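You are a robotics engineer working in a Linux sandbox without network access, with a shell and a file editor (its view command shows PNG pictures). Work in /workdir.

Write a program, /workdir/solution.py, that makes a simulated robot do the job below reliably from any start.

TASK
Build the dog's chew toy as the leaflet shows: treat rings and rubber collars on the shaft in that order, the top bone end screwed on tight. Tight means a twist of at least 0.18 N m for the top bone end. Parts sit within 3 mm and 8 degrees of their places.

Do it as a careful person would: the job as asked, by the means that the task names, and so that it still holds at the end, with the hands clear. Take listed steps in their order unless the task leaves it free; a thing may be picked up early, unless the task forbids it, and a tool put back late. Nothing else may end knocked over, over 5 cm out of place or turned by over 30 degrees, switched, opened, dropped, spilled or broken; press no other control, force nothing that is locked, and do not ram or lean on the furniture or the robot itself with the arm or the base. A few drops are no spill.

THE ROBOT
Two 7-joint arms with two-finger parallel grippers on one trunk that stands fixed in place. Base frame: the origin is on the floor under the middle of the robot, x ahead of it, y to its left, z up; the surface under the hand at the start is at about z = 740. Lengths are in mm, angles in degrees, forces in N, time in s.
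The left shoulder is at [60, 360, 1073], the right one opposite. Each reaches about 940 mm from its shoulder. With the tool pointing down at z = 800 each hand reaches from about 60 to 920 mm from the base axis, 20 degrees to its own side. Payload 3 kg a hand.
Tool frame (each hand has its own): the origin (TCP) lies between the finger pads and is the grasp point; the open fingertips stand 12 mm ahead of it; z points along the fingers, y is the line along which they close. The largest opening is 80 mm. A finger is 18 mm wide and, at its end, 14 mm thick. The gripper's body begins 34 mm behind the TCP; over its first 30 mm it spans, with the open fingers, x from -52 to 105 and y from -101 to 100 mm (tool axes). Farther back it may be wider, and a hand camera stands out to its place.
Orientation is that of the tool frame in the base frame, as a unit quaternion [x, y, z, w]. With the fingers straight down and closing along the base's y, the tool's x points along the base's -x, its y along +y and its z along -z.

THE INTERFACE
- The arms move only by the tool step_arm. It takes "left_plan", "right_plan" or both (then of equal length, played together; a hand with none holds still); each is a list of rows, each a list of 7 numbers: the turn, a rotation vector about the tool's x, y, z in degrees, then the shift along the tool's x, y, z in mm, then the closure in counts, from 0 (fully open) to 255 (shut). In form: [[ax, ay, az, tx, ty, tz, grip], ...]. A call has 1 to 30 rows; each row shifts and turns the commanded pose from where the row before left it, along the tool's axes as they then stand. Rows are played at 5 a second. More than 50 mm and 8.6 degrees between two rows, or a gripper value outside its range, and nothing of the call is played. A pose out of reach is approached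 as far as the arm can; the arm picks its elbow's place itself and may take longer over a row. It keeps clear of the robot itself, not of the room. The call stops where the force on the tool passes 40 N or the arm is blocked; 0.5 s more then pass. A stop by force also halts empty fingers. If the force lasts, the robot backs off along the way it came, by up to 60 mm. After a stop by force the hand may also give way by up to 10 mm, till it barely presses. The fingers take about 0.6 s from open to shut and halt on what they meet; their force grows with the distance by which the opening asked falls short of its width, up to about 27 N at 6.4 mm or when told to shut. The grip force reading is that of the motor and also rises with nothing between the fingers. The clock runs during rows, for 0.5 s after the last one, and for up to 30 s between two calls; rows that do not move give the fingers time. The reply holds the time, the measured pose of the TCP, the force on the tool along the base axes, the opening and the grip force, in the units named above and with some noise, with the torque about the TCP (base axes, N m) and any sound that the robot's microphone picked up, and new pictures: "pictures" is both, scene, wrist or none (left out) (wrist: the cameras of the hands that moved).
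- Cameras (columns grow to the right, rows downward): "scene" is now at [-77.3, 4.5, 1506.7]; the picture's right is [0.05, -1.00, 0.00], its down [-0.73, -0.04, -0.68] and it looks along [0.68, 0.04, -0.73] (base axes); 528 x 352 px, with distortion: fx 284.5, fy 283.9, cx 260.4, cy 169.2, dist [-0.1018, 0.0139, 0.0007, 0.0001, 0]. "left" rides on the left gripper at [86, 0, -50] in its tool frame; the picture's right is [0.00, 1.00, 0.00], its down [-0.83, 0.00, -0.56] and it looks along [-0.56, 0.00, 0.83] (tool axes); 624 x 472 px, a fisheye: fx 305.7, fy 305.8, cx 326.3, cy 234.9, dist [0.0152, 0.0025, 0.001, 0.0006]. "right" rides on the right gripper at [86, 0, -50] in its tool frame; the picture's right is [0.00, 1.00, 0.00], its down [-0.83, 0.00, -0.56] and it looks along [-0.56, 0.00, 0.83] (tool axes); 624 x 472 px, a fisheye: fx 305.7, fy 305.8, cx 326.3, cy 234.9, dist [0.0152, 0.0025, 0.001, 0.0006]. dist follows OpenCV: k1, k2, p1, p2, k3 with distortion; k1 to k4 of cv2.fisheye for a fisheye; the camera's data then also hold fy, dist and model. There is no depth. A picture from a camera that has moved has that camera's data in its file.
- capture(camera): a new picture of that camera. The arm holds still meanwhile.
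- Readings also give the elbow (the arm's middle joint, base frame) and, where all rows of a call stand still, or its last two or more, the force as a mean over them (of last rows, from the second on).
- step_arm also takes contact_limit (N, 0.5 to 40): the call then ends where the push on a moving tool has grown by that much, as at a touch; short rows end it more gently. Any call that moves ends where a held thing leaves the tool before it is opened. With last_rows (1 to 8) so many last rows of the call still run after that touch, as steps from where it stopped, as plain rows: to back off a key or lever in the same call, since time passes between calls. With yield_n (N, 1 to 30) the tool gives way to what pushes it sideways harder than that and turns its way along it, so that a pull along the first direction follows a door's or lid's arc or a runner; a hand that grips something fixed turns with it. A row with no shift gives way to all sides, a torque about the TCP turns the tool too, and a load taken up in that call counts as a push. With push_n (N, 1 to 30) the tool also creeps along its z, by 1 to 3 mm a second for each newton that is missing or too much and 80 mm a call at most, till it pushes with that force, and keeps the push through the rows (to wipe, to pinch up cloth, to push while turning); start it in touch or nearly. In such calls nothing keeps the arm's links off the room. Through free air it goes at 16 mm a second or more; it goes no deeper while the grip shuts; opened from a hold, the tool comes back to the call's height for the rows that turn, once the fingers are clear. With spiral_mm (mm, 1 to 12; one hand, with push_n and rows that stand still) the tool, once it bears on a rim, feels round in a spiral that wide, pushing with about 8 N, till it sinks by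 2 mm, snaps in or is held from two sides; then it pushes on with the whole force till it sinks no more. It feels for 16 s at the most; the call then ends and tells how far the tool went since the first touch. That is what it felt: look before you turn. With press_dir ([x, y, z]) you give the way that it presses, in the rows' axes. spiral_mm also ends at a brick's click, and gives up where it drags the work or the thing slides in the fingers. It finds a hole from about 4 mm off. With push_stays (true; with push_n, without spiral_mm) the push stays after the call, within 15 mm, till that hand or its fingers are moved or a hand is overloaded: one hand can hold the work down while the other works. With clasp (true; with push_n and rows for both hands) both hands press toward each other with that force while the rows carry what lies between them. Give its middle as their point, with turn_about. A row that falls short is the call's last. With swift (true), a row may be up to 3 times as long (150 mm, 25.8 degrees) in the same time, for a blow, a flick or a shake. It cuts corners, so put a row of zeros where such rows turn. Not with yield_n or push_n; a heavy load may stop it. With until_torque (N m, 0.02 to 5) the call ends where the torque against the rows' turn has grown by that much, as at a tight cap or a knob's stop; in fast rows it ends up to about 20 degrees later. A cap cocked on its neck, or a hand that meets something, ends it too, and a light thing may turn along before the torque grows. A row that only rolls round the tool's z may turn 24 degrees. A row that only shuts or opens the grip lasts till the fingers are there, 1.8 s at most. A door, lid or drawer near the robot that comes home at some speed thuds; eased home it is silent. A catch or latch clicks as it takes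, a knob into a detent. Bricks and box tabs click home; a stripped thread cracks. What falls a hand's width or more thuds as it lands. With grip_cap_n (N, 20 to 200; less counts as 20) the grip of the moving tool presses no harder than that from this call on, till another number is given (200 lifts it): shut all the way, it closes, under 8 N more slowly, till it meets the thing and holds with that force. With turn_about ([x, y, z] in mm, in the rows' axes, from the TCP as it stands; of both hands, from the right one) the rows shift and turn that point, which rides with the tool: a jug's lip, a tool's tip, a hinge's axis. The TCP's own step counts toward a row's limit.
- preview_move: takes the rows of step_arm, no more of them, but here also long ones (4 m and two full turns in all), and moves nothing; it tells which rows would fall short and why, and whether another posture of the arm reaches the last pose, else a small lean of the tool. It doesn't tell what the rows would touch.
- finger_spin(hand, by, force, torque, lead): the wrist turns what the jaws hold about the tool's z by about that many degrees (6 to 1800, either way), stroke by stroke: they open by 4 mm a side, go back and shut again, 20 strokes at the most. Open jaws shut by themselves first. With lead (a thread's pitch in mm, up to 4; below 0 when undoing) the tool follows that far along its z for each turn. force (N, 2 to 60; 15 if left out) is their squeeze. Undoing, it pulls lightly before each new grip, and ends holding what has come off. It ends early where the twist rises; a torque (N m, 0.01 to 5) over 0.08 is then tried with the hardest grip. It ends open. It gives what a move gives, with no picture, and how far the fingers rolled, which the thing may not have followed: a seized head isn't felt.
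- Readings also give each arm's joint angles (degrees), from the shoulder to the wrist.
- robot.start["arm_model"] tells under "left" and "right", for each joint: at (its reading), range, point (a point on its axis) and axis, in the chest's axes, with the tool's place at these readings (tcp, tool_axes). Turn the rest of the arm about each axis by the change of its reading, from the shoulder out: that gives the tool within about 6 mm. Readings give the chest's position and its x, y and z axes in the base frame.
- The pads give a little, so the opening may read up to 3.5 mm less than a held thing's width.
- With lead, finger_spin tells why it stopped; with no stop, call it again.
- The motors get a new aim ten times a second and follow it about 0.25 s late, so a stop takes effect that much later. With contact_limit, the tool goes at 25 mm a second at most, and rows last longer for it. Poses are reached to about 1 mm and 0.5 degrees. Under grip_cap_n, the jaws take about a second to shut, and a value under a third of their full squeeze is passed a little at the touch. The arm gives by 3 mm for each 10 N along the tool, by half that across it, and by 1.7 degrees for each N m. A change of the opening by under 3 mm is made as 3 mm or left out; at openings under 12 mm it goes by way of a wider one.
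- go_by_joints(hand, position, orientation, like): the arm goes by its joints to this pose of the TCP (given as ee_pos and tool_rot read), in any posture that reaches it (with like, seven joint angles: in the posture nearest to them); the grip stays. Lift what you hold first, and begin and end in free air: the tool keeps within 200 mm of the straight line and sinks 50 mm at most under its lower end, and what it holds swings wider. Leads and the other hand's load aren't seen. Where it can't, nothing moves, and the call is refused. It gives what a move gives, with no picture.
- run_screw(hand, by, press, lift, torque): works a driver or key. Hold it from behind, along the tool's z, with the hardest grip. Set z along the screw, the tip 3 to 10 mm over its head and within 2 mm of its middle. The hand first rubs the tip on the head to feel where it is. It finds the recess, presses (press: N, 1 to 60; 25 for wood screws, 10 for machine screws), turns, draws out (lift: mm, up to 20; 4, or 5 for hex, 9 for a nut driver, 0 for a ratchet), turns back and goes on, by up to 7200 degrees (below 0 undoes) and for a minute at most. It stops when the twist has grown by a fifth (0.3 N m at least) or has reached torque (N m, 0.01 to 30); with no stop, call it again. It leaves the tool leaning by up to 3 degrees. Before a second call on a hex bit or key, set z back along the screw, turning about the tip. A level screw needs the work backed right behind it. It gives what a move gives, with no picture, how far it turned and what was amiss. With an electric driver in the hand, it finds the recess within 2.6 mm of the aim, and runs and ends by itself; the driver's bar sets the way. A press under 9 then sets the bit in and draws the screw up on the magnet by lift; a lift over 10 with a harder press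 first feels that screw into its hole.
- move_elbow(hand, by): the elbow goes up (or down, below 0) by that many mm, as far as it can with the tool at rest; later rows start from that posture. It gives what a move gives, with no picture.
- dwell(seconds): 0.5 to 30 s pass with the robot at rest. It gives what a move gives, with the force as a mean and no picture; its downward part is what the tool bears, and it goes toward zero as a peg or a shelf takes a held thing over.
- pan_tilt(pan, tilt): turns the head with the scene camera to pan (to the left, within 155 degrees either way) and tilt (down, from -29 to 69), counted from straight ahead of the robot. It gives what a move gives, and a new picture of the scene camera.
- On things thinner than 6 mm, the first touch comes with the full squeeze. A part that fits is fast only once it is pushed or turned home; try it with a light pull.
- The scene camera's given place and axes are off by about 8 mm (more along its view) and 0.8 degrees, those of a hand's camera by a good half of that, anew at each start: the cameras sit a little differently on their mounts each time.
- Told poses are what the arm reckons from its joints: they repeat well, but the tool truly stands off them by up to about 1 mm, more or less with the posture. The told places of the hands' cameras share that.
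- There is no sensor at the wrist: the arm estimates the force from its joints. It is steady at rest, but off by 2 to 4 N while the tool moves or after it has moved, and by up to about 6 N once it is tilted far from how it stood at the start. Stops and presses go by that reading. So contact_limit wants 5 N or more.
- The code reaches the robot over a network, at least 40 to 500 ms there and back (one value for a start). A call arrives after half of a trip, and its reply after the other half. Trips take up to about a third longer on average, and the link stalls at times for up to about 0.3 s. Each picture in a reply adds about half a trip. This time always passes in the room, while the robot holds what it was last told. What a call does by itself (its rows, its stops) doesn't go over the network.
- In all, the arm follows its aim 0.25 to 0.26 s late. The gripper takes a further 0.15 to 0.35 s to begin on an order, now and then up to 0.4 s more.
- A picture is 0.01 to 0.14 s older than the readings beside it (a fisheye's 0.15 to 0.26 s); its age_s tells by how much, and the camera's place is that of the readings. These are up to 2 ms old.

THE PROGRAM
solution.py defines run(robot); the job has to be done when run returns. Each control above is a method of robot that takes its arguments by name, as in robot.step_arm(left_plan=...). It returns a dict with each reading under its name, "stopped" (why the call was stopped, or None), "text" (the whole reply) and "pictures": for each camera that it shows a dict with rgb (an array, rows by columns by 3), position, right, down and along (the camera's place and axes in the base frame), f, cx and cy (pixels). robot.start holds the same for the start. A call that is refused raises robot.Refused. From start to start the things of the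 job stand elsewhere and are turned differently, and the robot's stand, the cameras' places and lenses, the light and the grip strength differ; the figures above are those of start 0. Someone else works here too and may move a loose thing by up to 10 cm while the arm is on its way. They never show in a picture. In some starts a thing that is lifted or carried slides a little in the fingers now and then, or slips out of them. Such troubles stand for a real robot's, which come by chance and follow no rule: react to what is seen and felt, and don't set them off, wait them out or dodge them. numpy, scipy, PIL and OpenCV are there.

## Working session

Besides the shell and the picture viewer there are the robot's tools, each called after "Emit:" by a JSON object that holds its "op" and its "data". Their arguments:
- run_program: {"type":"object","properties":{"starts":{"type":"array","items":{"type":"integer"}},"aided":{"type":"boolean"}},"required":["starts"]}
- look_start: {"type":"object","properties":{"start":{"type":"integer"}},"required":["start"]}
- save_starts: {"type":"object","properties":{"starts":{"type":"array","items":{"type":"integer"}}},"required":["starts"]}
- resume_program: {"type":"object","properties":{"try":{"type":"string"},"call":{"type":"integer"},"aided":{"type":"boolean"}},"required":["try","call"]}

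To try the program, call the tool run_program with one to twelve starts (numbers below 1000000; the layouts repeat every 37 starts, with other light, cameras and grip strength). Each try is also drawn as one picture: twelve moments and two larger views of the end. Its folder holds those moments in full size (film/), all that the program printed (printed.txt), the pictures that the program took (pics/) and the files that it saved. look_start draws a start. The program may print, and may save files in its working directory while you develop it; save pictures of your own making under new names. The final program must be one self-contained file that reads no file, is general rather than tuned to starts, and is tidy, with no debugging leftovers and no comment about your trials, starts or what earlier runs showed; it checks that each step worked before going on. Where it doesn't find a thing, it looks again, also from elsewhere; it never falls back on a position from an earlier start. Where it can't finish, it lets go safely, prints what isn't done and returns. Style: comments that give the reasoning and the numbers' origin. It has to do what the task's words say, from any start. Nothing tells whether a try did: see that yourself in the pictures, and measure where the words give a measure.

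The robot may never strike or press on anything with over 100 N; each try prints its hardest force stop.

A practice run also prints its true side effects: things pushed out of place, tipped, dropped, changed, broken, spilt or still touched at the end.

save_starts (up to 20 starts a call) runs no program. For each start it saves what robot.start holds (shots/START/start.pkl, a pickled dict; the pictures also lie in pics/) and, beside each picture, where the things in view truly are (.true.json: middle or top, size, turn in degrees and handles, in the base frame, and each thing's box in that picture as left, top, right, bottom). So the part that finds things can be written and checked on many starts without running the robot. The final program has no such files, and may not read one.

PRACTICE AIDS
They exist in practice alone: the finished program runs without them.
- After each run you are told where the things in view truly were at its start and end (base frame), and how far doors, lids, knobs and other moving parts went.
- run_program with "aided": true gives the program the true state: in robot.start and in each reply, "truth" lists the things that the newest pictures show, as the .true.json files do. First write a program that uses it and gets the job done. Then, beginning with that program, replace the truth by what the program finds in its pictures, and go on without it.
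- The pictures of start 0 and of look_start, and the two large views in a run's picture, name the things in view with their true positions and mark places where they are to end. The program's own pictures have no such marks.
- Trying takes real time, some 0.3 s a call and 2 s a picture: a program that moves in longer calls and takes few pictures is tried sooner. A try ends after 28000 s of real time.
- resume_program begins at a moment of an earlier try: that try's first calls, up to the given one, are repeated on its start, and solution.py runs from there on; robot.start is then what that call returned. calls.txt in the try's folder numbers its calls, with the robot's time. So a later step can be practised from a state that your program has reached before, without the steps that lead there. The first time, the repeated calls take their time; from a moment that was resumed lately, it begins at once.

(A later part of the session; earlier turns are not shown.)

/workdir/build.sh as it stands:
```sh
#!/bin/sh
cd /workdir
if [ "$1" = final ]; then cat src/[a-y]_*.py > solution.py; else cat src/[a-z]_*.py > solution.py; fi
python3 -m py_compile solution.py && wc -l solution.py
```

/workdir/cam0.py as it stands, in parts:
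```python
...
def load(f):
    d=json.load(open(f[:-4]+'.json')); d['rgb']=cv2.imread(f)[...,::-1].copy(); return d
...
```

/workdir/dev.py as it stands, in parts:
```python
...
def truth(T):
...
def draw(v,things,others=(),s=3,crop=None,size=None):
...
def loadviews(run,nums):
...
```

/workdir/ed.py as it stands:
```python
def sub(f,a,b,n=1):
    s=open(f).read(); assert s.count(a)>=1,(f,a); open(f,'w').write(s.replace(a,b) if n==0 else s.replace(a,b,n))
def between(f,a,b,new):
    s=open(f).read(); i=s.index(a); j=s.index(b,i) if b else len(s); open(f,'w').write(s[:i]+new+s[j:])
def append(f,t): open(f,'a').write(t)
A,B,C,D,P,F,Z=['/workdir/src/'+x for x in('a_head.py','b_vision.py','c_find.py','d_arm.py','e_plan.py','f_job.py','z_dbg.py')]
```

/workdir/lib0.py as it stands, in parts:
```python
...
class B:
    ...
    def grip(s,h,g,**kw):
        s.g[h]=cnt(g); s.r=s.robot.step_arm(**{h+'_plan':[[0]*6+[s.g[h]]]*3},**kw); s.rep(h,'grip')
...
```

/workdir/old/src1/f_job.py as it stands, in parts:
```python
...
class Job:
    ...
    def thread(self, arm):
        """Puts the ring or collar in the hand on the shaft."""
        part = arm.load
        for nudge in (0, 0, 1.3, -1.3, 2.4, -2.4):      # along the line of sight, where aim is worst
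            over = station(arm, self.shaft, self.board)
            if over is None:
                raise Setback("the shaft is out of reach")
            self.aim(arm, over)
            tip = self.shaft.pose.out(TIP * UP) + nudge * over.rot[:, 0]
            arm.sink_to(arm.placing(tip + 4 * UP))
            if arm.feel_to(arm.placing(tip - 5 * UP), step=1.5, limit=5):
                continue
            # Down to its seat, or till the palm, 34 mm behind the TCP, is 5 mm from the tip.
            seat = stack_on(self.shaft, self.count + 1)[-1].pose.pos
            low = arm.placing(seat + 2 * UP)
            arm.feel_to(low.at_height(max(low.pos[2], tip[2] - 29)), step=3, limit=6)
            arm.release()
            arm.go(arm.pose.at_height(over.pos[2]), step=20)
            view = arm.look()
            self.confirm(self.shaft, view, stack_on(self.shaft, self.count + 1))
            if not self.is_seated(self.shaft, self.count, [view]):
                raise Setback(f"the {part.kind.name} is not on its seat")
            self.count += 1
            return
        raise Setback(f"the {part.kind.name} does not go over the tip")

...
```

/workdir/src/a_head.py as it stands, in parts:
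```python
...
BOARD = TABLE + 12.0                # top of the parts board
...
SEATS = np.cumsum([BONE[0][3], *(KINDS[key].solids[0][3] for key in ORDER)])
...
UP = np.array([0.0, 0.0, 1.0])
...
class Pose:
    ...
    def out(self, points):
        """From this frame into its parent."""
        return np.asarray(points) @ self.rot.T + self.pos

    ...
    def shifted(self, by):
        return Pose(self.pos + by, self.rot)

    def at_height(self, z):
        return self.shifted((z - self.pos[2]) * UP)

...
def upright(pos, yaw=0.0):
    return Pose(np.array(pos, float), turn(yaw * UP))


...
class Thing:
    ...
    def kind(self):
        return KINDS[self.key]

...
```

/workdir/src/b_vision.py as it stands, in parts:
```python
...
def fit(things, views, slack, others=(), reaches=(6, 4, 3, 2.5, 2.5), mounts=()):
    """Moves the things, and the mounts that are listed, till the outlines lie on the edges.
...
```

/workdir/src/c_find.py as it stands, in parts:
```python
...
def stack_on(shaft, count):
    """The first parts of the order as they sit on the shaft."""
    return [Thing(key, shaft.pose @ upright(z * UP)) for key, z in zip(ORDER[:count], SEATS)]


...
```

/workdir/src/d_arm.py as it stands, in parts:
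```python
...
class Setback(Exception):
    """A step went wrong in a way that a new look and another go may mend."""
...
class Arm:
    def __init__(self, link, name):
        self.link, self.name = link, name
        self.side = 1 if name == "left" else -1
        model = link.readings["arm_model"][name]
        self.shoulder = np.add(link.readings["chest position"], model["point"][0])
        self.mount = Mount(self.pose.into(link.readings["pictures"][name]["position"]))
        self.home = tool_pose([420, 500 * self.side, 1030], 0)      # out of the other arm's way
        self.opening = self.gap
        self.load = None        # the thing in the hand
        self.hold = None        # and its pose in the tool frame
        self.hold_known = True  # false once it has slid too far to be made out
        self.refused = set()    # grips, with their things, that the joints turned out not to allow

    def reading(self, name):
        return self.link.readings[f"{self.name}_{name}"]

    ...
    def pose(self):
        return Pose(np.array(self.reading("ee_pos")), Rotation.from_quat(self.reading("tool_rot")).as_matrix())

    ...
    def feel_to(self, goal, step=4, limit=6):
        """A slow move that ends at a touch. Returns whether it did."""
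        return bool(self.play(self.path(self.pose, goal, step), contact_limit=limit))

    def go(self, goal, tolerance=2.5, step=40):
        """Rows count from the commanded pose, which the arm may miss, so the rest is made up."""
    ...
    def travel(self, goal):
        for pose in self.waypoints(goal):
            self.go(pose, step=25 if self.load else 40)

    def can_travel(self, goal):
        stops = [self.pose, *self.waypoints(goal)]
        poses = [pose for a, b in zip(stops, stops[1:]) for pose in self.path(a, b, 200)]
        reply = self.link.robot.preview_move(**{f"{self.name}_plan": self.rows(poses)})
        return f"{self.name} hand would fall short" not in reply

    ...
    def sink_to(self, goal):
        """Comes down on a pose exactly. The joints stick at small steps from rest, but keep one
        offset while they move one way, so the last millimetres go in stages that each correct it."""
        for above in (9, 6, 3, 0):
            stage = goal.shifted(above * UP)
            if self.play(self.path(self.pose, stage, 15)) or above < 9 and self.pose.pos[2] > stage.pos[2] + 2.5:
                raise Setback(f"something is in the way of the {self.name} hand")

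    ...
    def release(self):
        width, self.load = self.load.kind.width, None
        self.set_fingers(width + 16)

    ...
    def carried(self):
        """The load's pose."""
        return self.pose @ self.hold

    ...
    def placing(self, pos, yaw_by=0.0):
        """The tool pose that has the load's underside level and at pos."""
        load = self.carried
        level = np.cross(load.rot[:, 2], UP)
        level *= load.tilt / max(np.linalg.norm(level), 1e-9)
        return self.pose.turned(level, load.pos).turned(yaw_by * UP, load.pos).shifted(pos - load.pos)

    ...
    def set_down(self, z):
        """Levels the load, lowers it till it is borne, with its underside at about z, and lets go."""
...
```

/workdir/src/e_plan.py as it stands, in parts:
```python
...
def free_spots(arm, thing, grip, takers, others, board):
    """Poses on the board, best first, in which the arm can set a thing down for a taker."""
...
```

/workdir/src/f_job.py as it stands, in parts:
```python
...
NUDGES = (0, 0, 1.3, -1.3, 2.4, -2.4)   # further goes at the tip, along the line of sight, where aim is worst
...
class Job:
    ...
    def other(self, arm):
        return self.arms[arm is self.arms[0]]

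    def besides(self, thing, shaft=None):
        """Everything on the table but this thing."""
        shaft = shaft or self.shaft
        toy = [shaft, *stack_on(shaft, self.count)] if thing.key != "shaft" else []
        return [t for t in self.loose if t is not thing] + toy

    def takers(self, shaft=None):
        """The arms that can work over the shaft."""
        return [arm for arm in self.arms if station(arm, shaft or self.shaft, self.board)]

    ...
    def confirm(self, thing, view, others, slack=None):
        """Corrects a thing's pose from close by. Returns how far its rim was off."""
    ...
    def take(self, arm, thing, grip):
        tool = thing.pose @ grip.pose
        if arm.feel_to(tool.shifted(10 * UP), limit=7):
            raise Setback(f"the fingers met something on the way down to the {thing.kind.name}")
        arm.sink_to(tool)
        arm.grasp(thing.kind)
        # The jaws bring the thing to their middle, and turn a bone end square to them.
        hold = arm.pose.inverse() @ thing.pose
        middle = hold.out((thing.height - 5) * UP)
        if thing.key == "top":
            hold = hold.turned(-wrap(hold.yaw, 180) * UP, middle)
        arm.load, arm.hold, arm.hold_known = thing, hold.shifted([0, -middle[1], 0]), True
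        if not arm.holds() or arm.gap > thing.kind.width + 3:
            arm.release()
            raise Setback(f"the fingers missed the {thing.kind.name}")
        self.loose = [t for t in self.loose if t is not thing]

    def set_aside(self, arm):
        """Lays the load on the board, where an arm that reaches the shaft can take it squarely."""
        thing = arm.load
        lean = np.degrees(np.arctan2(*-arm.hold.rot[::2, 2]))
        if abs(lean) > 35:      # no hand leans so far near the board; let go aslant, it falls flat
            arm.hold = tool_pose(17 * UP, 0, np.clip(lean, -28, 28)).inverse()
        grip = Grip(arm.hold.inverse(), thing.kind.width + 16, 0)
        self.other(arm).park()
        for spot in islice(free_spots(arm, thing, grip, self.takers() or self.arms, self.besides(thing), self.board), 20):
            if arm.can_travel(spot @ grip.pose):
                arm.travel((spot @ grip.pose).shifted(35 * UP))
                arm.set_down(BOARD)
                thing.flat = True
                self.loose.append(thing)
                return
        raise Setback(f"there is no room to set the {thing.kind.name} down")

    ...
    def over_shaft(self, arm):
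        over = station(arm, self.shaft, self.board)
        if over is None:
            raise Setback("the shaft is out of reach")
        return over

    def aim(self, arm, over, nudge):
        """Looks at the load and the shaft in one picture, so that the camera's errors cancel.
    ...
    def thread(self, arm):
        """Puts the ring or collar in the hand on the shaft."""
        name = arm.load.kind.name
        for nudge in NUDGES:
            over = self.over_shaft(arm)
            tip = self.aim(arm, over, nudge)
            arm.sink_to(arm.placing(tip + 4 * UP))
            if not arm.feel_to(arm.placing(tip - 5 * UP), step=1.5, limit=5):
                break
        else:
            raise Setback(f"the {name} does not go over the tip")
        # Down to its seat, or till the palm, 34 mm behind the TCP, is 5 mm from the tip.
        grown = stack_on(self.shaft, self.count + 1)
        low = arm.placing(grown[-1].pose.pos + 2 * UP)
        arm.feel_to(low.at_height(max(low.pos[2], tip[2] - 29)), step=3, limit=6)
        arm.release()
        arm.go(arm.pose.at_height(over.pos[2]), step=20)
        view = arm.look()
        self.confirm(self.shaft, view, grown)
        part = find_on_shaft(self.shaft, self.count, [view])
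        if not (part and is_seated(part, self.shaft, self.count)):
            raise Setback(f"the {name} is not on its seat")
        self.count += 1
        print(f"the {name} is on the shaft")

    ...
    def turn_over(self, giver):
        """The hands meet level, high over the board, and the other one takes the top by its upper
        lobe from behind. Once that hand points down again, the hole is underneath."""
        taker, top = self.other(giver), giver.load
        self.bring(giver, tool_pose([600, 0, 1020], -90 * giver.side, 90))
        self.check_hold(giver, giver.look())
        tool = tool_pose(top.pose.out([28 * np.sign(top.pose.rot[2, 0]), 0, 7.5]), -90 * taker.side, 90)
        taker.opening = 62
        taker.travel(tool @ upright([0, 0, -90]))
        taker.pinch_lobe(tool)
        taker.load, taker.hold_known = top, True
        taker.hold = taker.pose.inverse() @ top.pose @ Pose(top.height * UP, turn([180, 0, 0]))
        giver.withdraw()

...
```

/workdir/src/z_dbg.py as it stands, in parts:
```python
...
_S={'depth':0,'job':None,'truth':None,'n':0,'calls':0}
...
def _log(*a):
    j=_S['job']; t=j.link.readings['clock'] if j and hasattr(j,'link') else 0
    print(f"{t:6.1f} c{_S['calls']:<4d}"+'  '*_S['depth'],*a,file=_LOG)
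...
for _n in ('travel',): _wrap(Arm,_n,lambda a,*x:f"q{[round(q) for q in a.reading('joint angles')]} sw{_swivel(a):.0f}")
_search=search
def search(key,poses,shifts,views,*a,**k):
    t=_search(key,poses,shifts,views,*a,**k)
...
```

```bash
cd /workdir; cat > a_.py <<'EOF'
from ed import *
between(F,'''        name = arm.load.kind.name
        for nudge in NUDGES:''','''        arm.release()
        arm.go(arm.pose.at_height(over.pos[2]), step=20)''','''        name = arm.load.kind.name
        for nudge in NUDGES:
            over = self.over_shaft(arm)
            tip = self.aim(arm, over, nudge)
            arm.sink_to(arm.placing(tip + 4 * UP))
            if not arm.feel_to(arm.placing(tip - 5 * UP), step=1.5, limit=5):
                # On to its seat, or till the palm, 34 mm behind the TCP, is 5 mm from the tip.
                low = arm.placing(self.shaft.pose.out((SEATS[self.count] + 2) * UP))
                arm.feel_to(low.at_height(max(low.pos[2], tip[2] - 29)), step=3, limit=6)
                if arm.carried.pos[2] < tip[2] - 4.5:      # resting on the tip, it seems up to 3 mm lower
                    break
        else:
            raise Setback(f"the {name} does not go over the tip")
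''')
sub(F,"        self.confirm(self.shaft, view, grown)\n","        self.confirm(self.shaft, view, stack_on(self.shaft, self.count + 1))\n")
sub(F,'''        """Lays the load on the board, where an arm that reaches the shaft can take it squarely."""''','''        """Lays the load on the board, where an arm that reaches the shaft can take it squarely.
        Failing that, it goes back where it came from."""''')
sub(F,'''        for spot in islice(free_spots(arm, thing, grip, self.takers() or self.arms, self.besides(thing), self.board), 20):
            if arm.can_travel(spot @ grip.pose):
                arm.travel((spot @ grip.pose).shifted(35 * UP))
                arm.set_down(BOARD)
''','''        spots = free_spots(arm, thing, grip, self.takers() or self.arms, self.besides(thing), self.board)
        for spot in chain(islice(spots, 20), [arm.source]):
            if arm.can_travel(spot @ grip.pose):
                arm.travel((spot @ grip.pose).shifted(35 * UP))
                arm.set_down(spot.pos[2])
''')
sub(F,"        arm.load, arm.hold, arm.hold_known = thing, hold.shifted([0, -middle[1], 0]), True\n","        arm.load, arm.hold, arm.hold_known = thing, hold.shifted([0, -middle[1], 0]), True\n        arm.source = upright(thing.pose.pos, thing.pose.yaw)\n")
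sub(F,"        taker.load, taker.hold_known = top, True\n","        taker.load, taker.hold_known, taker.source = top, True, giver.source\n")
sub(D,"        self.hold_known = True  # false once it has slid too far to be made out\n","        self.hold_known = True  # false once it has slid too far to be made out\n        self.source = None      # where it was picked up\n")
sub(Z,"_search=search\n",'''_twist=Arm.twist
def _tw(self,d,**k):
    j=_S['job']; h=j.other(self)
    def mz(): return h.reading('moment')[2]+np.cross(h.pose.pos-self.carried.pos,h.reading('contact_force'))[2]/1000
    before=mz(); _twist(self,d,**k)
    if d==3: _log(f"HELPER {before:.2f} {mz():.2f} own {self.reading('moment')[2]:.2f} F{h.reading('contact_force')} M{h.reading('moment')}")
Arm.twist=_tw
_search=search
''')
EOF
python3 a_.py; ./build.sh
```

```text
1766 solution.py
```

Emit:
{"op": "run_program", "data": {"starts": [33,35,36,14,119,116,106,121,144,177], "aided": true}}

```text
start 33: the program ran to its end; ended at 969 s after 513 calls; force stops 0; side effects: none; picture: runs/030_start33/film.png
truly, at the start (base frame, mm): bone shaft middle [687.0, 64.0, 819.0], turned 6.0 degrees; rawhide ring middle [695.0, -178.0, 756.0], turned -3.0 degrees; blue rubber collar middle [584.0, 37.0, 759.0], turned -173.0 degrees; sweet potato ring middle [767.0, 142.0, 756.0], turned 15.0 degrees; green rubber collar middle [678.0, 138.0, 759.0], turned -137.0 degrees; sweet potato ring middle [565.0, -216.0, 755.0], turned -124.0 degrees; purple rubber collar middle [633.0, 213.0, 759.0], turned -18.0 degrees; rawhide ring middle [858.0, -10.0, 756.0], turned 125.0 degrees; red rubber collar middle [768.0, -99.0, 759.0], turned 54.0 degrees; top bone end middle [833.0,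 -169.0, 765.0], turned 89.0 degrees; chew toy parts board middle [735.0, 7.0, 746.0], turned -92.0 degrees
truly, at the end (base frame, mm): bone shaft middle [687.0, 68.0, 819.0], turned 164.0 degrees; rawhide ring middle [687.0, 68.0, 854.0], turned -178.0 degrees; blue rubber collar middle [686.0, 68.0, 794.0], turned -48.0 degrees; sweet potato ring middle [687.0, 68.0, 806.0], turned 74.0 degrees; green rubber collar middle [687.0, 67.0, 818.0], turned -110.0 degrees; sweet potato ring middle [687.0, 68.0, 830.0], turned 97.0 degrees; purple rubber collar middle [687.0, 68.0, 842.0], turned 79.0 degrees; rawhide ring middle [686.0, 68.0, 782.0], turned -18.0 degrees; red rubber collar middle [687.0, 68.0, 866.0], turned -99.0 degrees; top bone end middle [687.0, 68.0, 887.0], turned -13.0 degrees
the rawhide ring is on the shaft
the blue collar is on the shaft
the sweet potato ring is no longer between the fingers
the sweet potato ring is on the shaft
the green collar is on the shaft
the sweet potato ring is on the shaft
the purple collar is on the shaft
the rawhide ring is no longer between the fingers
the rawhide ring is on the shaft
the red collar is on the shaft
the top has gone 12 degrees past snug, under 0.58 N m
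done: the chew toy is built and its top is tight

start 35: the program ran to its end; ended at 900 s after 550 calls; force stops 0; side effects: none; picture: runs/030_start35/film.png
truly, at the start (base frame, mm): bone shaft middle [638.0, 45.0, 819.0], turned -91.0 degrees; rawhide ring middle [735.0, -154.0, 756.0], turned -145.0 degrees; blue rubber collar middle [596.0, 140.0, 759.0], turned 55.0 degrees; sweet potato ring middle [701.0, 244.0, 756.0], turned -91.0 degrees; green rubber collar middle [548.0, 32.0, 759.0], turned -113.0 degrees; sweet potato ring middle [605.0, -155.0, 756.0], turned -108.0 degrees; purple rubber collar middle [593.0, 293.0, 759.0], turned -36.0 degrees; rawhide ring middle [823.0, 3.0, 756.0], turned 156.0 degrees; red rubber collar middle [725.0, -78.0, 759.0], turned -158.0 degrees; top bone end middle [802.0, 99.0, 765.0], turned -87.0 degrees; chew toy parts board middle [688.0, 44.0, 746.0], turned -91.0 degrees
truly, at the end (base frame, mm): bone shaft middle [643.0, 45.0, 819.0], turned 67.0 degrees; rawhide ring middle [643.0, 45.0, 854.0], turned -23.0 degrees; blue rubber collar middle [643.0, 45.0, 794.0], turned -147.0 degrees; sweet potato ring middle [643.0, 45.0, 830.0], turned 52.0 degrees; green rubber collar middle [643.0, 45.0, 818.0], turned 58.0 degrees; sweet potato ring middle [643.0, 45.0, 806.0], turned 40.0 degrees; purple rubber collar middle [643.0, 45.0, 842.0], turned 111.0 degrees; rawhide ring middle [643.0, 45.0, 782.0], turned -16.0 degrees; red rubber collar middle [643.0, 45.0, 866.0], turned -5.0 degrees; top bone end middle [643.0, 45.0, 887.0], turned 61.0 degrees
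the rawhide ring is on the shaft
the blue collar is on the shaft
the sweet potato ring is on the shaft
the green collar is on the shaft
the sweet potato ring is on the shaft
the purple collar is on the shaft
the rawhide ring is on the shaft
the red collar is not where it was
the red collar is on the shaft
the top bone end is no longer between the fingers
the top has gone 13 degrees past snug, under 0.71 N m
done: the chew toy is built and its top is tight

start 36: the program ran to its end; ended at 889 s after 487 calls; force stops 0; side effects: none; picture: runs/030_start36/film.png
truly, at the start (base frame, mm): bone shaft middle [640.0, -19.0, 819.0], turned -20.0 degrees; rawhide ring middle [761.0, -165.0, 756.0], turned -94.0 degrees; blue rubber collar middle [596.0, 292.0, 759.0], turned -55.0 degrees; sweet potato ring middle [702.0, 168.0, 756.0], turned 73.0 degrees; green rubber collar middle [625.0, -240.0, 759.0], turned 165.0 degrees; sweet potato ring middle [547.0, -110.0, 756.0], turned -23.0 degrees; purple rubber collar middle [523.0, -31.0, 757.0], turned -82.0 degrees; rawhide ring middle [728.0, 90.0, 756.0], turned -74.0 degrees; red rubber collar middle [820.0, 67.0, 759.0], turned -105.0 degrees; top bone end middle [812.0, -50.0, 765.0], turned 149.0 degrees; chew toy parts board middle [690.0, -3.0, 746.0], turned -90.0 degrees
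truly, at the end (base frame, mm): bone shaft middle [639.0, -24.0, 819.0], turned -40.0 degrees; rawhide ring middle [639.0, -24.0, 854.0], turned -94.0 degrees; blue rubber collar middle [639.0, -24.0, 794.0], turned -165.0 degrees; sweet potato ring middle [639.0, -24.0, 830.0], turned -27.0 degrees; green rubber collar middle [640.0, -25.0, 818.0], turned -163.0 degrees; sweet potato ring middle [639.0, -25.0, 806.0], turned -38.0 degrees; purple rubber collar middle [639.0, -24.0, 842.0], turned -56.0 degrees; rawhide ring middle [639.0, -25.0, 782.0], turned -167.0 degrees; red rubber collar middle [639.0, -24.0, 866.0], turned 152.0 degrees; top bone end middle [639.0, -24.0, 887.0], turned -45.0 degrees
truly, parts that move: brown carton back top flap turns from 90 (shut) to 0 (open) degrees: 0 at the start, 0 to 0 on the way, 0 at the end
the rawhide ring is on the shaft
the blue collar is on the shaft
the sweet potato ring is on the shaft
the green collar is on the shaft
the sweet potato ring is on the shaft
the purple collar is on the shaft
the rawhide ring is on the shaft
the red collar is on the shaft
the top has gone 15 degrees past snug, under 0.49 N m
done: the chew toy is built and its top is tight

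start 14: the program ran to its end; ended at 1261 s after 495 calls; force stops 0; side effects: none; picture: runs/030_start14/film.png
truly, at the start (base frame, mm): bone shaft middle [638.0, -59.0, 819.0], turned -91.0 degrees; rawhide ring middle [819.0, -66.0, 756.0], turned -144.0 degrees; blue rubber collar middle [546.0, 58.0, 759.0], turned 22.0 degrees; sweet potato ring middle [665.0, 143.0, 756.0], turned -57.0 degrees; green rubber collar middle [559.0, -332.0, 759.0], turned -4.0 degrees; sweet potato ring middle [529.0, -73.0, 756.0], turned -58.0 degrees; purple rubber collar middle [572.0, -144.0, 759.0], turned -91.0 degrees; rawhide ring middle [800.0, 88.0, 756.0], turned 73.0 degrees; red rubber collar middle [783.0, -230.0, 759.0], turned 90.0 degrees; top bone end middle [714.0, 4.0, 765.0], turned -66.0 degrees; chew toy parts board middle [688.0, -60.0, 746.0], turned -91.0 degrees
truly, at the end (base frame, mm): bone shaft middle [638.0, -59.0, 819.0], turned -91.0 degrees; rawhide ring middle [638.0, -59.0, 782.0], turned -138.0 degrees; blue rubber collar middle [638.0, -59.0, 794.0], turned 28.0 degrees; sweet potato ring middle [665.0, 143.0, 756.0], turned -57.0 degrees; green rubber collar middle [633.0, -61.0, 886.0], turned -3.0 degrees; sweet potato ring middle [637.0, -59.0, 806.0], turned -33.0 degrees; purple rubber collar middle [572.0, -144.0, 759.0], turned -91.0 degrees; rawhide ring middle [800.0, 88.0, 756.0], turned 73.0 degrees; red rubber collar middle [783.0, -230.0, 759.0], turned 90.0 degrees; top bone end middle [714.0, 4.0, 765.0], turned -66.0 degrees
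truly, parts that move: brown carton back top flap turns from 90 (shut) to 0 (open) degrees: 0 at the start, 0 to 0 on the way, 0 at the end
the rawhide ring is on the shaft
the blue collar is not where it was
the blue collar is on the shaft
the sweet potato ring is on the shaft
the green collar is not on its seat
no green collar is to be seen
no green collar is to be seen
no green collar is to be seen
no green collar is to be seen
no green collar is to be seen
no green collar is to be seen
no green collar is to be seen
not done: put the green collar on, put the sweet potato ring on, put the purple collar on, put the rawhide ring on, put the red collar on, screw the top bone end on tight

start 119: the program ran to its end; ended at 916 s after 513 calls; force stops 0; side effects: none; picture: runs/030_start119/film.png
truly, at the start (base frame, mm): bone shaft middle [684.0, -36.0, 819.0], turned -92.0 degrees; rawhide ring middle [857.0, -118.0, 756.0], turned -78.0 degrees; blue rubber collar middle [657.0, 259.0, 759.0], turned 125.0 degrees; sweet potato ring middle [795.0, 168.0, 756.0], turned -20.0 degrees; green rubber collar middle [662.0, -284.0, 759.0], turned 169.0 degrees; sweet potato ring middle [611.0, 3.0, 756.0], turned -28.0 degrees; purple rubber collar middle [578.0, -132.0, 759.0], turned -90.0 degrees; rawhide ring middle [820.0, -197.0, 756.0], turned 52.0 degrees; red rubber collar middle [847.0, -27.0, 759.0], turned 169.0 degrees; top bone end middle [739.0, -170.0, 765.0], turned -110.0 degrees; chew toy parts board middle [734.0, -38.0, 746.0], turned -92.0 degrees
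truly, at the end (base frame, mm): bone shaft middle [679.0, -35.0, 819.0], turned 64.0 degrees; rawhide ring middle [679.0, -35.0, 854.0], turned 89.0 degrees; blue rubber collar middle [679.0, -35.0, 794.0], turned -93.0 degrees; sweet potato ring middle [679.0, -35.0, 830.0], turned 123.0 degrees; green rubber collar middle [679.0, -35.0, 818.0], turned -33.0 degrees; sweet potato ring middle [679.0, -35.0, 806.0], turned 130.0 degrees; purple rubber collar middle [679.0, -35.0, 842.0], turned 54.0 degrees; rawhide ring middle [679.0, -36.0, 782.0], turned -154.0 degrees; red rubber collar middle [679.0, -36.0, 866.0], turned -95.0 degrees; top bone end middle [679.0, -35.0, 887.0], turned 60.0 degrees
the rawhide ring is on the shaft
the blue collar is on the shaft
the sweet potato ring is on the shaft
the green collar is on the shaft
the sweet potato ring is not where it was
the sweet potato ring is on the shaft
the purple collar is on the shaft
the rawhide ring is on the shaft
the red collar is on the shaft
the top has gone 12 degrees past snug, under 0.58 N m
done: the chew toy is built and its top is tight

start 116: the program ran to its end; ended at 708 s after 418 calls; force stops 0; side effects: none; picture: runs/030_start116/film.png
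truly, at the start (base frame, mm): bone shaft middle [638.0, -49.0, 819.0], turned -90.0 degrees; rawhide ring middle [692.0, -162.0, 756.0], turned 91.0 degrees; blue rubber collar middle [593.0, 41.0, 759.0], turned -79.0 degrees; sweet potato ring middle [758.0, 148.0, 756.0], turned 71.0 degrees; green rubber collar middle [539.0, -107.0, 759.0], turned -162.0 degrees; sweet potato ring middle [626.0, -218.0, 756.0], turned 88.0 degrees; purple rubber collar middle [592.0, 180.0, 759.0], turned -140.0 degrees; rawhide ring middle [701.0, -32.0, 756.0], turned -89.0 degrees; red rubber collar middle [795.0, -103.0, 759.0], turned -75.0 degrees; top bone end middle [789.0, -230.0, 765.0], turned -162.0 degrees; chew toy parts board middle [688.0, -49.0, 746.0], turned -90.0 degrees; carton leaflet middle [1031.0, 260.0, 873.0], turned 90.0 degrees
truly, at the end (base frame, mm): bone shaft middle [636.0, -52.0, 819.0], turned 74.0 degrees; rawhide ring middle [636.0, -52.0, 854.0], turned -88.0 degrees; blue rubber collar middle [636.0, -52.0, 794.0], turned 97.0 degrees; sweet potato ring middle [636.0, -51.0, 830.0], turned -128.0 degrees; green rubber collar middle [636.0, -52.0, 818.0], turned -17.0 degrees; sweet potato ring middle [636.0, -52.0, 806.0], turned -104.0 degrees; purple rubber collar middle [636.0, -52.0, 842.0], turned 17.0 degrees; rawhide ring middle [636.0, -51.0, 782.0], turned 78.0 degrees; red rubber collar middle [636.0, -52.0, 866.0], turned 74.0 degrees; top bone end middle [636.0, -52.0, 887.0], turned 67.0 degrees
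the rawhide ring is on the shaft
the blue collar is on the shaft
the sweet potato ring is on the shaft
the green collar is on the shaft
the sweet potato ring is on the shaft
the purple collar is on the shaft
the rawhide ring is on the shaft
the red collar is on the shaft
the top has gone 15 degrees past snug, under 0.78 N m
done: the chew toy is built and its top is tight

start 106: the program ran to its end; ended at 907 s after 535 calls; force stops 0; side effects: none; picture: runs/030_start106/film.png
truly, at the start (base frame, mm): bone shaft middle [685.0, 30.0, 819.0], turned -90.0 degrees; rawhide ring middle [848.0, -108.0, 756.0], turned -112.0 degrees; blue rubber collar middle [673.0, 320.0, 759.0], turned -118.0 degrees; sweet potato ring middle [854.0, 159.0, 756.0], turned -161.0 degrees; green rubber collar middle [570.0, -27.0, 758.0], turned 71.0 degrees; sweet potato ring middle [580.0, 52.0, 756.0], turned 79.0 degrees; purple rubber collar middle [568.0, 201.0, 757.0], turned 84.0 degrees; rawhide ring middle [860.0, 24.0, 756.0], turned 113.0 degrees; red rubber collar middle [691.0, -105.0, 759.0], turned 161.0 degrees; top bone end middle [723.0, 171.0, 765.0], turned -109.0 degrees; chew toy parts board middle [735.0, 30.0, 746.0], turned -90.0 degrees
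truly, at the end (base frame, mm): bone shaft middle [692.0, 30.0, 819.0], turned 64.0 degrees; rawhide ring middle [692.0, 30.0, 782.0], turned 48.0 degrees; blue rubber collar middle [692.0, 31.0, 794.0], turned 22.0 degrees; sweet potato ring middle [692.0, 31.0, 830.0], turned -18.0 degrees; green rubber collar middle [692.0, 30.0, 818.0], turned -11.0 degrees; sweet potato ring middle [691.0, 31.0, 806.0], turned -116.0 degrees; purple rubber collar middle [692.0, 31.0, 842.0], turned -144.0 degrees; rawhide ring middle [692.0, 31.0, 854.0], turned -89.0 degrees; red rubber collar middle [692.0, 31.0, 866.0], turned -56.0 degrees; top bone end middle [692.0, 30.0, 887.0], turned -115.0 degrees
the rawhide ring is on the shaft
the blue collar is on the shaft
the sweet potato ring is on the shaft
the green collar is on the shaft
the sweet potato ring is on the shaft
the purple collar is on the shaft
the rawhide ring is on the shaft
the red collar is on the shaft
the top has gone 15 degrees past snug, under 0.43 N m
done: the chew toy is built and its top is tight

start 121: the program ran to its end; ended at 823 s after 454 calls; force stops 0; side effects: none; picture: runs/030_start121/film.png
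truly, at the start (base frame, mm): bone shaft middle [657.0, -260.0, 819.0], turned -49.0 degrees; rawhide ring middle [769.0, -193.0, 756.0], turned 44.0 degrees; blue rubber collar middle [512.0, 162.0, 757.0], turned 159.0 degrees; sweet potato ring middle [759.0, 199.0, 756.0], turned -50.0 degrees; green rubber collar middle [578.0, -250.0, 759.0], turned 88.0 degrees; sweet potato ring middle [526.0, -35.0, 756.0], turned 32.0 degrees; purple rubber collar middle [557.0, 253.0, 759.0], turned 75.0 degrees; rawhide ring middle [651.0, -2.0, 756.0], turned -77.0 degrees; red rubber collar middle [730.0, -31.0, 759.0], turned 161.0 degrees; top bone end middle [814.0, -1.0, 765.0], turned -69.0 degrees; chew toy parts board middle [677.0, 20.0, 746.0], turned -91.0 degrees
truly, at the end (base frame, mm): bone shaft middle [656.0, -264.0, 819.0], turned -74.0 degrees; rawhide ring middle [655.0, -264.0, 782.0], turned 14.0 degrees; blue rubber collar middle [656.0, -265.0, 794.0], turned 154.0 degrees; sweet potato ring middle [656.0, -265.0, 830.0], turned -110.0 degrees; green rubber collar middle [656.0, -265.0, 818.0], turned 41.0 degrees; sweet potato ring middle [656.0, -265.0, 806.0], turned -6.0 degrees; purple rubber collar middle [656.0, -265.0, 842.0], turned 11.0 degrees; rawhide ring middle [656.0, -265.0, 854.0], turned -119.0 degrees; red rubber collar middle [656.0, -265.0, 866.0], turned 116.0 degrees; top bone end middle [656.0, -264.0, 887.0], turned -72.0 degrees
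the rawhide ring is on the shaft
the blue collar is on the shaft
the sweet potato ring is on the shaft
the green collar is on the shaft
the sweet potato ring is on the shaft
the purple collar is on the shaft
the rawhide ring is on the shaft
the red collar is on the shaft
the top bone end is not where it was
the top has gone 13 degrees past snug, under 0.69 N m
done: the chew toy is built and its top is tight

start 144: the program ran to its end; ended at 914 s after 431 calls; force stops 0; side effects: none; picture: runs/030_start144/film.png
truly, at the start (base frame, mm): bone shaft middle [687.0, 64.0, 819.0], turned 6.0 degrees; rawhide ring middle [695.0, -178.0, 756.0], turned -3.0 degrees; blue rubber collar middle [584.0, 37.0, 759.0], turned -173.0 degrees; sweet potato ring middle [767.0, 142.0, 756.0], turned 15.0 degrees; green rubber collar middle [678.0, 138.0, 759.0], turned -137.0 degrees; sweet potato ring middle [565.0, -216.0, 755.0], turned -124.0 degrees; purple rubber collar middle [633.0, 213.0, 759.0], turned -18.0 degrees; rawhide ring middle [858.0, -10.0, 756.0], turned 125.0 degrees; red rubber collar middle [768.0, -99.0, 759.0], turned 54.0 degrees; top bone end middle [833.0, -169.0, 765.0], turned 89.0 degrees; chew toy parts board middle [735.0, 7.0, 746.0], turned -92.0 degrees
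truly, at the end (base frame, mm): bone shaft middle [685.0, 65.0, 819.0], turned 163.0 degrees; rawhide ring middle [685.0, 65.0, 854.0], turned -161.0 degrees; blue rubber collar middle [684.0, 65.0, 794.0], turned -39.0 degrees; sweet potato ring middle [685.0, 65.0, 806.0], turned 117.0 degrees; green rubber collar middle [685.0, 65.0, 818.0], turned -116.0 degrees; sweet potato ring middle [685.0, 65.0, 830.0], turned 100.0 degrees; purple rubber collar middle [685.0, 65.0, 842.0], turned 79.0 degrees; rawhide ring middle [685.0, 66.0, 782.0], turned -15.0 degrees; red rubber collar middle [685.0, 65.0, 866.0], turned -108.0 degrees; top bone end middle [685.0, 65.0, 887.0], turned -13.0 degrees
the rawhide ring is on the shaft
the blue collar is on the shaft
the sweet potato ring is on the shaft
the green collar is on the shaft
the sweet potato ring is on the shaft
the purple collar is on the shaft
the rawhide ring is on the shaft
the red collar is on the shaft
the top has gone 12 degrees past snug, under 0.63 N m
done: the chew toy is built and its top is tight

start 177: the program ran to its end; ended at 797 s after 482 calls; force stops 0; side effects: none; picture: runs/030_start177/film.png
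truly, at the start (base frame, mm): bone shaft middle [685.0, -103.0, 819.0], turned 125.0 degrees; rawhide ring middle [860.0, -121.0, 756.0], turned -33.0 degrees; blue rubber collar middle [581.0, 163.0, 759.0], turned -109.0 degrees; sweet potato ring middle [746.0, 141.0, 756.0], turned 78.0 degrees; green rubber collar middle [597.0, -58.0, 759.0], turned 79.0 degrees; sweet potato ring middle [633.0, -316.0, 756.0], turned 160.0 degrees; purple rubber collar middle [594.0, 56.0, 759.0], turned 170.0 degrees; rawhide ring middle [836.0, 126.0, 756.0], turned 140.0 degrees; red rubber collar middle [850.0, -241.0, 759.0], turned -178.0 degrees; top bone end middle [702.0, 23.0, 765.0], turned -154.0 degrees; chew toy parts board middle [732.0, -81.0, 746.0], turned -91.0 degrees
truly, at the end (base frame, mm): bone shaft middle [684.0, -105.0, 819.0], turned 109.0 degrees; rawhide ring middle [684.0, -105.0, 782.0], turned -59.0 degrees; blue rubber collar middle [684.0, -105.0, 794.0], turned -81.0 degrees; sweet potato ring middle [685.0, -105.0, 830.0], turned 94.0 degrees; green rubber collar middle [684.0, -105.0, 818.0], turned 116.0 degrees; sweet potato ring middle [684.0, -106.0, 806.0], turned 167.0 degrees; purple rubber collar middle [685.0, -105.0, 842.0], turned -166.0 degrees; rawhide ring middle [685.0, -105.0, 854.0], turned 151.0 degrees; red rubber collar middle [684.0, -105.0, 866.0], turned 166.0 degrees; top bone end middle [684.0, -105.0, 887.0], turned -73.0 degrees
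the rawhide ring is not where it was
the rawhide ring is on the shaft
the blue collar is on the shaft
the sweet potato ring is on the shaft
the green collar is on the shaft
the sweet potato ring is on the shaft
the purple collar is on the shaft
the rawhide ring is on the shaft
the red collar is on the shaft
the top has gone 18 degrees past snug, under 0.74 N m
done: the chew toy is built and its top is tight
```

```bash
cd /workdir; grep -n -B42 -A22 "!! the green collar is not on its seat" runs/030_start14/log.txt | grep -v "travel\|^[0-9]*-.*->  q" | cut -c1-235
```

```text
306- 305.8 c160    aim right [636.6 -58.3 946. ] y17.6 t0.0 0
309- 309.5 c164      check_hold right v32
310- 309.5 c164        confirm_hold right v32
311- 309.5 c164          search green@[641.7 -56.5 930.9] y18.1 t1.6 [v32] 0.9
312- 309.5 c164          search green@[641.5 -56.6 931. ] y18.1 t1.6 [v32] 0.9
313- 309.5 c164          ->  [-4.8  0.3 15.1] y-0.1 t1.6 err[ 3.5  1.3 -1.6] truetilt1 
314- 309.5 c164      confirm shaft@[636.6 -58.3 752. ] y88.9 t0.0 v32 [4]
315- 309.5 c164        search shaft@[636.7 -58.5 752. ] y88.8 t0.0 [v32] 0.9
316- 309.5 c164        -> 0.24 shaft@[636.7 -58.5 752. ] y88.8 t0.0 err[-1.3  0.5 -0. ] yaw-0.2 
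317- 309.5 c164      -> [636.7 -58.4 886. ]  
318- 309.5 c164    right.sink_to [632.7 -60.1 905.2] y17.9 t1.6
319- 315.4 c168      ->  [632.4 -60.1 905. ] y17.9 t1.7 F[0.7, -0.8, -0.5] M[-0.11, 0.02, 0.04] gap40.3 gf5.8 q[-4, 34, 36, 102, -24, 53, 25] sw-22 w-55 
320- 315.4 c168    right.feel_to [632.7 -60.1 896.2] y17.9 t1.6 step=1.50 limit=5
321- 315.4 c169      STOP stopped in row 7 (right hand): the force on the tool changed by as much as was asked; the commanded pose now lies on the row's line, as far along as the tool got
322- 317.6 c169      -> True [633.5 -59.5 899.1] y17.9 t1.7 F[0.2, -0.2, -0.2] M[-0.13, -0.02, 0.08] gap40.3 gf5.8 q[-4, 35, 36, 102, -25, 52, 25] sw-22 w-55 
323- 317.6 c169    aim right [636.7 -58.4 946. ] y17.6 t0.0 1.30
326- 321.4 c173      check_hold right v33
327- 321.4 c173        confirm_hold right v33
328- 321.4 c173          search green@[641.3 -56.7 931.8] y17.6 t2.2 [v33] 0.91
329- 321.4 c173          search green@[641.4 -56.7 931.8] y17.6 t2.3 [v33] 0.9
330- 321.4 c173          ->  [-4.9  0.5 15.1] y-0.1 t2.0 err[ 3.   2.2 -1.7] truetilt1 
331- 321.4 c173      confirm shaft@[636.7 -58.5 752. ] y88.8 t0.0 v33 [4]
332- 321.4 c173        search shaft@[636.6 -58.2 752. ] y88.9 t0.0 [v33] 0.91
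333- 321.4 c173        -> 0.31 shaft@[636.6 -58.2 752. ] y88.9 t0.0 err[-1.4  0.8 -0. ] yaw-0.1 
334- 321.4 c173      -> [635.4 -58.6 886. ]  
335- 321.4 c173    right.sink_to [631.4 -60.3 905.2] y17.5 t2.0
336- 327.2 c177      ->  [631.3 -59.8 905.5] y17.5 t2.4 F[1.1, 0.4, -0.9] M[-0.14, 0.13, 0.07] gap40.3 gf6.0 q[-3, 34, 35, 102, -24, 54, 25] sw-21 w-55 
337- 327.2 c177    right.feel_to [631.4 -60.3 896.2] y17.5 t2.0 step=1.50 limit=5
338- 329.6 c178      -> False [632.2 -60.2 899.2] y17.5 t2.1 F[0.8, -1.4, 2.9] M[-0.01, 0.21, 0.09] gap40.3 gf6.1 q[-3, 35, 35, 102, -24, 52, 25] sw-21 w-55 
339- 329.6 c178    right.feel_to [632.6 -59.9 857. ] y17.5 t2.0 step=3 limit=6
340- 329.6 c179      STOP stopped in row 5 (right hand): the force on the tool changed by as much as was asked; the commanded pose now lies on the row's line, as far along as the tool got
341- 331.4 c179      -> True [632.3 -60.5 889.2] y17.5 t2.1 F[0.1, 0.3, -1.7] M[-0.06, 0.09, 0.13] gap40.1 gf5.2 q[-3, 36, 34, 102, -24, 52, 25] sw-22 w-55 
342- 331.4 c179    right.set_fingers 58.00
343- 333.6 c180      ->  [632.3 -60.5 889.2] y17.5 t2.1 F[0.4, 0.2, -1.7] M[-0.06, 0.09, 0.13] gap58.1 gf0.1 q[-3, 36, 34, 102, -24, 52, 25] sw-22 w-55 
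344- 335.2 c182    confirm shaft@[636.6 -58.2 752. ] y88.9 t0.0 v34 [4]
345- 335.2 c182      search shaft@[636.7 -58.3 752. ] y88.8 t0.0 [v34] 0.71
346- 335.2 c182      -> 0.25 shaft@[636.7 -58.3 752. ] y88.8 t0.0 err[-1.3  0.7 -0. ] yaw-0.2 
347- 335.2 c182    search green@[636.8 -58.2 811.4] y88.8 t0.1 [v34] 0.3
348: 335.2 c182    !! the green collar is not on its seat
349- 335.2 c182  stand_back
350- 335.2 c182  look_around 1
351- 335.2 c182    survey 1
366- 363.1 c195      -> [6]  
367- 363.1 c195    locate [6]
368- 363.1 c195      -> False count 3 
369-                    shaft@[636.8 -58.7 752. ] y88.7 t0.0 q0.73 err[-1.2  0.4 -0. ] yaw-0.3
370-                    potato@[663.9 142.9 752. ] y-0.0 t0.0 q0.81 err[-1.1 -0.1  0.5]
```

```bash
cd /workdir; sed -n 275,305p runs/030_start14/log.txt | grep -v "travel\|->  q" | cut -c1-200; grep -A1 "calibrate" runs/030_start14/log.txt | head -3 | cut -c1-100; grep -m1 "right \[.*left \[" runs/030_start14/log.txt | cut -c1-300; cat > a_.py <<'EOF'
from t7 import *
run='runs/030_start14'; V=loadviews(run,[31,32,34,35,36,37])
ims=[]
v=V[1]; est=Thing('green',upright([641.7,-56.5,930.9],18)); fit([est],[v],[0.7]*3+[2]*3); print(est.pose.pos)
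tr=[t for t in truth(v.truth) if t.key=='green'][0]; print(tr.pose.pos)
ims=[draw(v,[est],crop=40,size=600,s=5),draw(v,[tr],crop=40,size=600,s=5),cv2.resize(V[2].rgb[100:400,180:480,::-1]*1.2,(600,600)).clip(0,255).astype(np.uint8)]
cv2.imwrite('v/a.png',np.hstack(ims))
print([t for t in V[2].truth if 'green' in t['name']])
EOF
python3 a_.py
```

```text
 278.6 c144        -> 0.51 green@[ 558.4 -331.5  752. ] y-0.0 t0.0 err[-0.6  0.5  0.5] 
 278.6 c144      -> True  
 278.6 c144    take right green@[ 558.4 -331.5  752. ] y-0.0 t0.0 grip(c0 gap56.0 [ 0.   0.  13.5] y-0.0 t0.0)
 278.6 c144      right.feel_to [ 558.4 -331.5  775.5] y-0.0 t0.0 limit=7
 281.2 c145        -> False [ 559.1 -331.1  775.1] y0.0 t0.2 F[1.0, -0.6, 0.8] M[-0.08, 0.12, 0.12] gap55.7 gf0.1 q[-21, 28, 20, 134, -27, 21, 23] sw-13 w-48 
 281.2 c145      right.sink_to [ 558.4 -331.5  765.5] y-0.0 t0.0
 285.9 c149        ->  [ 558.1 -331.2  765.5] y-0.1 t0.3 F[1.5, -0.2, -0.5] M[-0.15, 0.15, -0.05] gap55.7 gf0.0 q[-20, 30, 19, 134, -28, 20, 24] sw-13 w-48 
 285.9 c149      right.set_fingers 45.00
 288.1 c150        ->  [ 558.2 -331.9  765.1] y-0.1 t0.3 F[1.0, -0.5, 0.3] M[0.04, 0.17, 0.09] gap44.7 gf0.1 q[-20, 30, 19, 134, -28, 20, 23] sw-13 w-48 
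 288.1 c150      right.set_fingers 39.00
 290.2 c151        ->  [ 558.1 -331.9  765.1] y-0.1 t0.3 F[1.0, -0.4, 0.4] M[0.02, 0.16, 0.09] gap40.3 gf5.6 q[-20, 30, 19, 134, -28, 20, 23] sw-13 w-48 
 290.2 c151      ->  [ 558.1 -331.9  765.1] y-0.1 t0.3 F[1.0, -0.4, 0.4] M[0.02, 0.16, 0.09] gap40.3 gf5.6 q[-20, 30, 19, 134, -28, 20, 23] sw-13 w-48 
 290.2 c151    -> right  
 290.2 c151  thread right
 290.2 c151    aim right [637.7 -58.2 946. ] y17.6 t0.0 0
 297.4 c155      check_hold right v31
 297.4 c155        confirm_hold right v31
 297.4 c155          search green@[638.5 -57.3 932.9] y18.1 t0.5 [v31] 0.83
 297.4 c155          search green@[642.2 -56.3 931. ] y18.1 t1.2 [v31] 0.91
 297.4 c155          ->  [-4.9  0.3 15.2] y-0.1 t1.0 err[ 3.   1.7 -1.5] 
 297.4 c155      confirm shaft@[637.7 -58.2 752. ] y88.9 t0.0 v31 [4]
 297.4 c155        search shaft@[636.6 -58.3 752. ] y88.9 t0.0 [v31] 0.91
 297.4 c155        -> 1.14 shaft@[636.6 -58.3 752. ] y88.9 t0.0 err[-1.4  0.7 -0. ] yaw-0.1 
 297.4 c155      -> [636.6 -58.3 886. ]  
 297.4 c155    right.sink_to [632.3 -59.9 905.2] y17.9 t1.0
 303.3 c159      ->  [632.4 -60.4 905.4] y17.9 t1.2 F[1.6, -0.2, 0.3] M[-0.07, 0.22, 0.17] gap40.3 gf6.4 q[-5, 34, 37, 103, -26, 52, 26] sw-22 w-55 
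 303.3 c159    right.feel_to [632.3 -59.9 896.2] y17.9 t1.0 step=1.50 limit=5
 303.3 c160      STOP stopped in row 8 (right hand): the force on the tool changed by as much as was asked; the commanded pose now lies on the row's line, as far along as the tool got
 305.8 c160      -> True [631.9 -59.3 899.2] y17.9 t1.0 F[2.6, -1.3, -0.2] M[0.09, 0.31, 0.01] gap40.3 gf6.6 q[-5, 35, 37, 103, -26, 51, 26] sw-22 w-55 
  31.0 c14     calibrate [6]
  31.0 c14       locate [6]
  31.0 c14       ->  [687.  -58.1 752. ] y-1.4 t0.0 right [ 2.5 -1.6 -0.3] [-0.55, 0.14, -0.06] [-0.019999999552965164, 0.03999999910593033, 4.389999866485596] left [-6.2  3.7  5.8] [-0.35, -0.47, -0.29] [-0.009999999776482582, 0.07999999821186066, 4.28000020980835] cpu34
[641.6  -56.55 930.98]
[638.13 -58.   932.5 ]
[{'name': 'green rubber collar', 'centre': [633.0, -61.0, 886.0], 'size': [42.0, 42.0, 15.0], 'yaw': -3.0, 'tilt': 45, 'foot_top_z': [862.0, 909.0]}]
```

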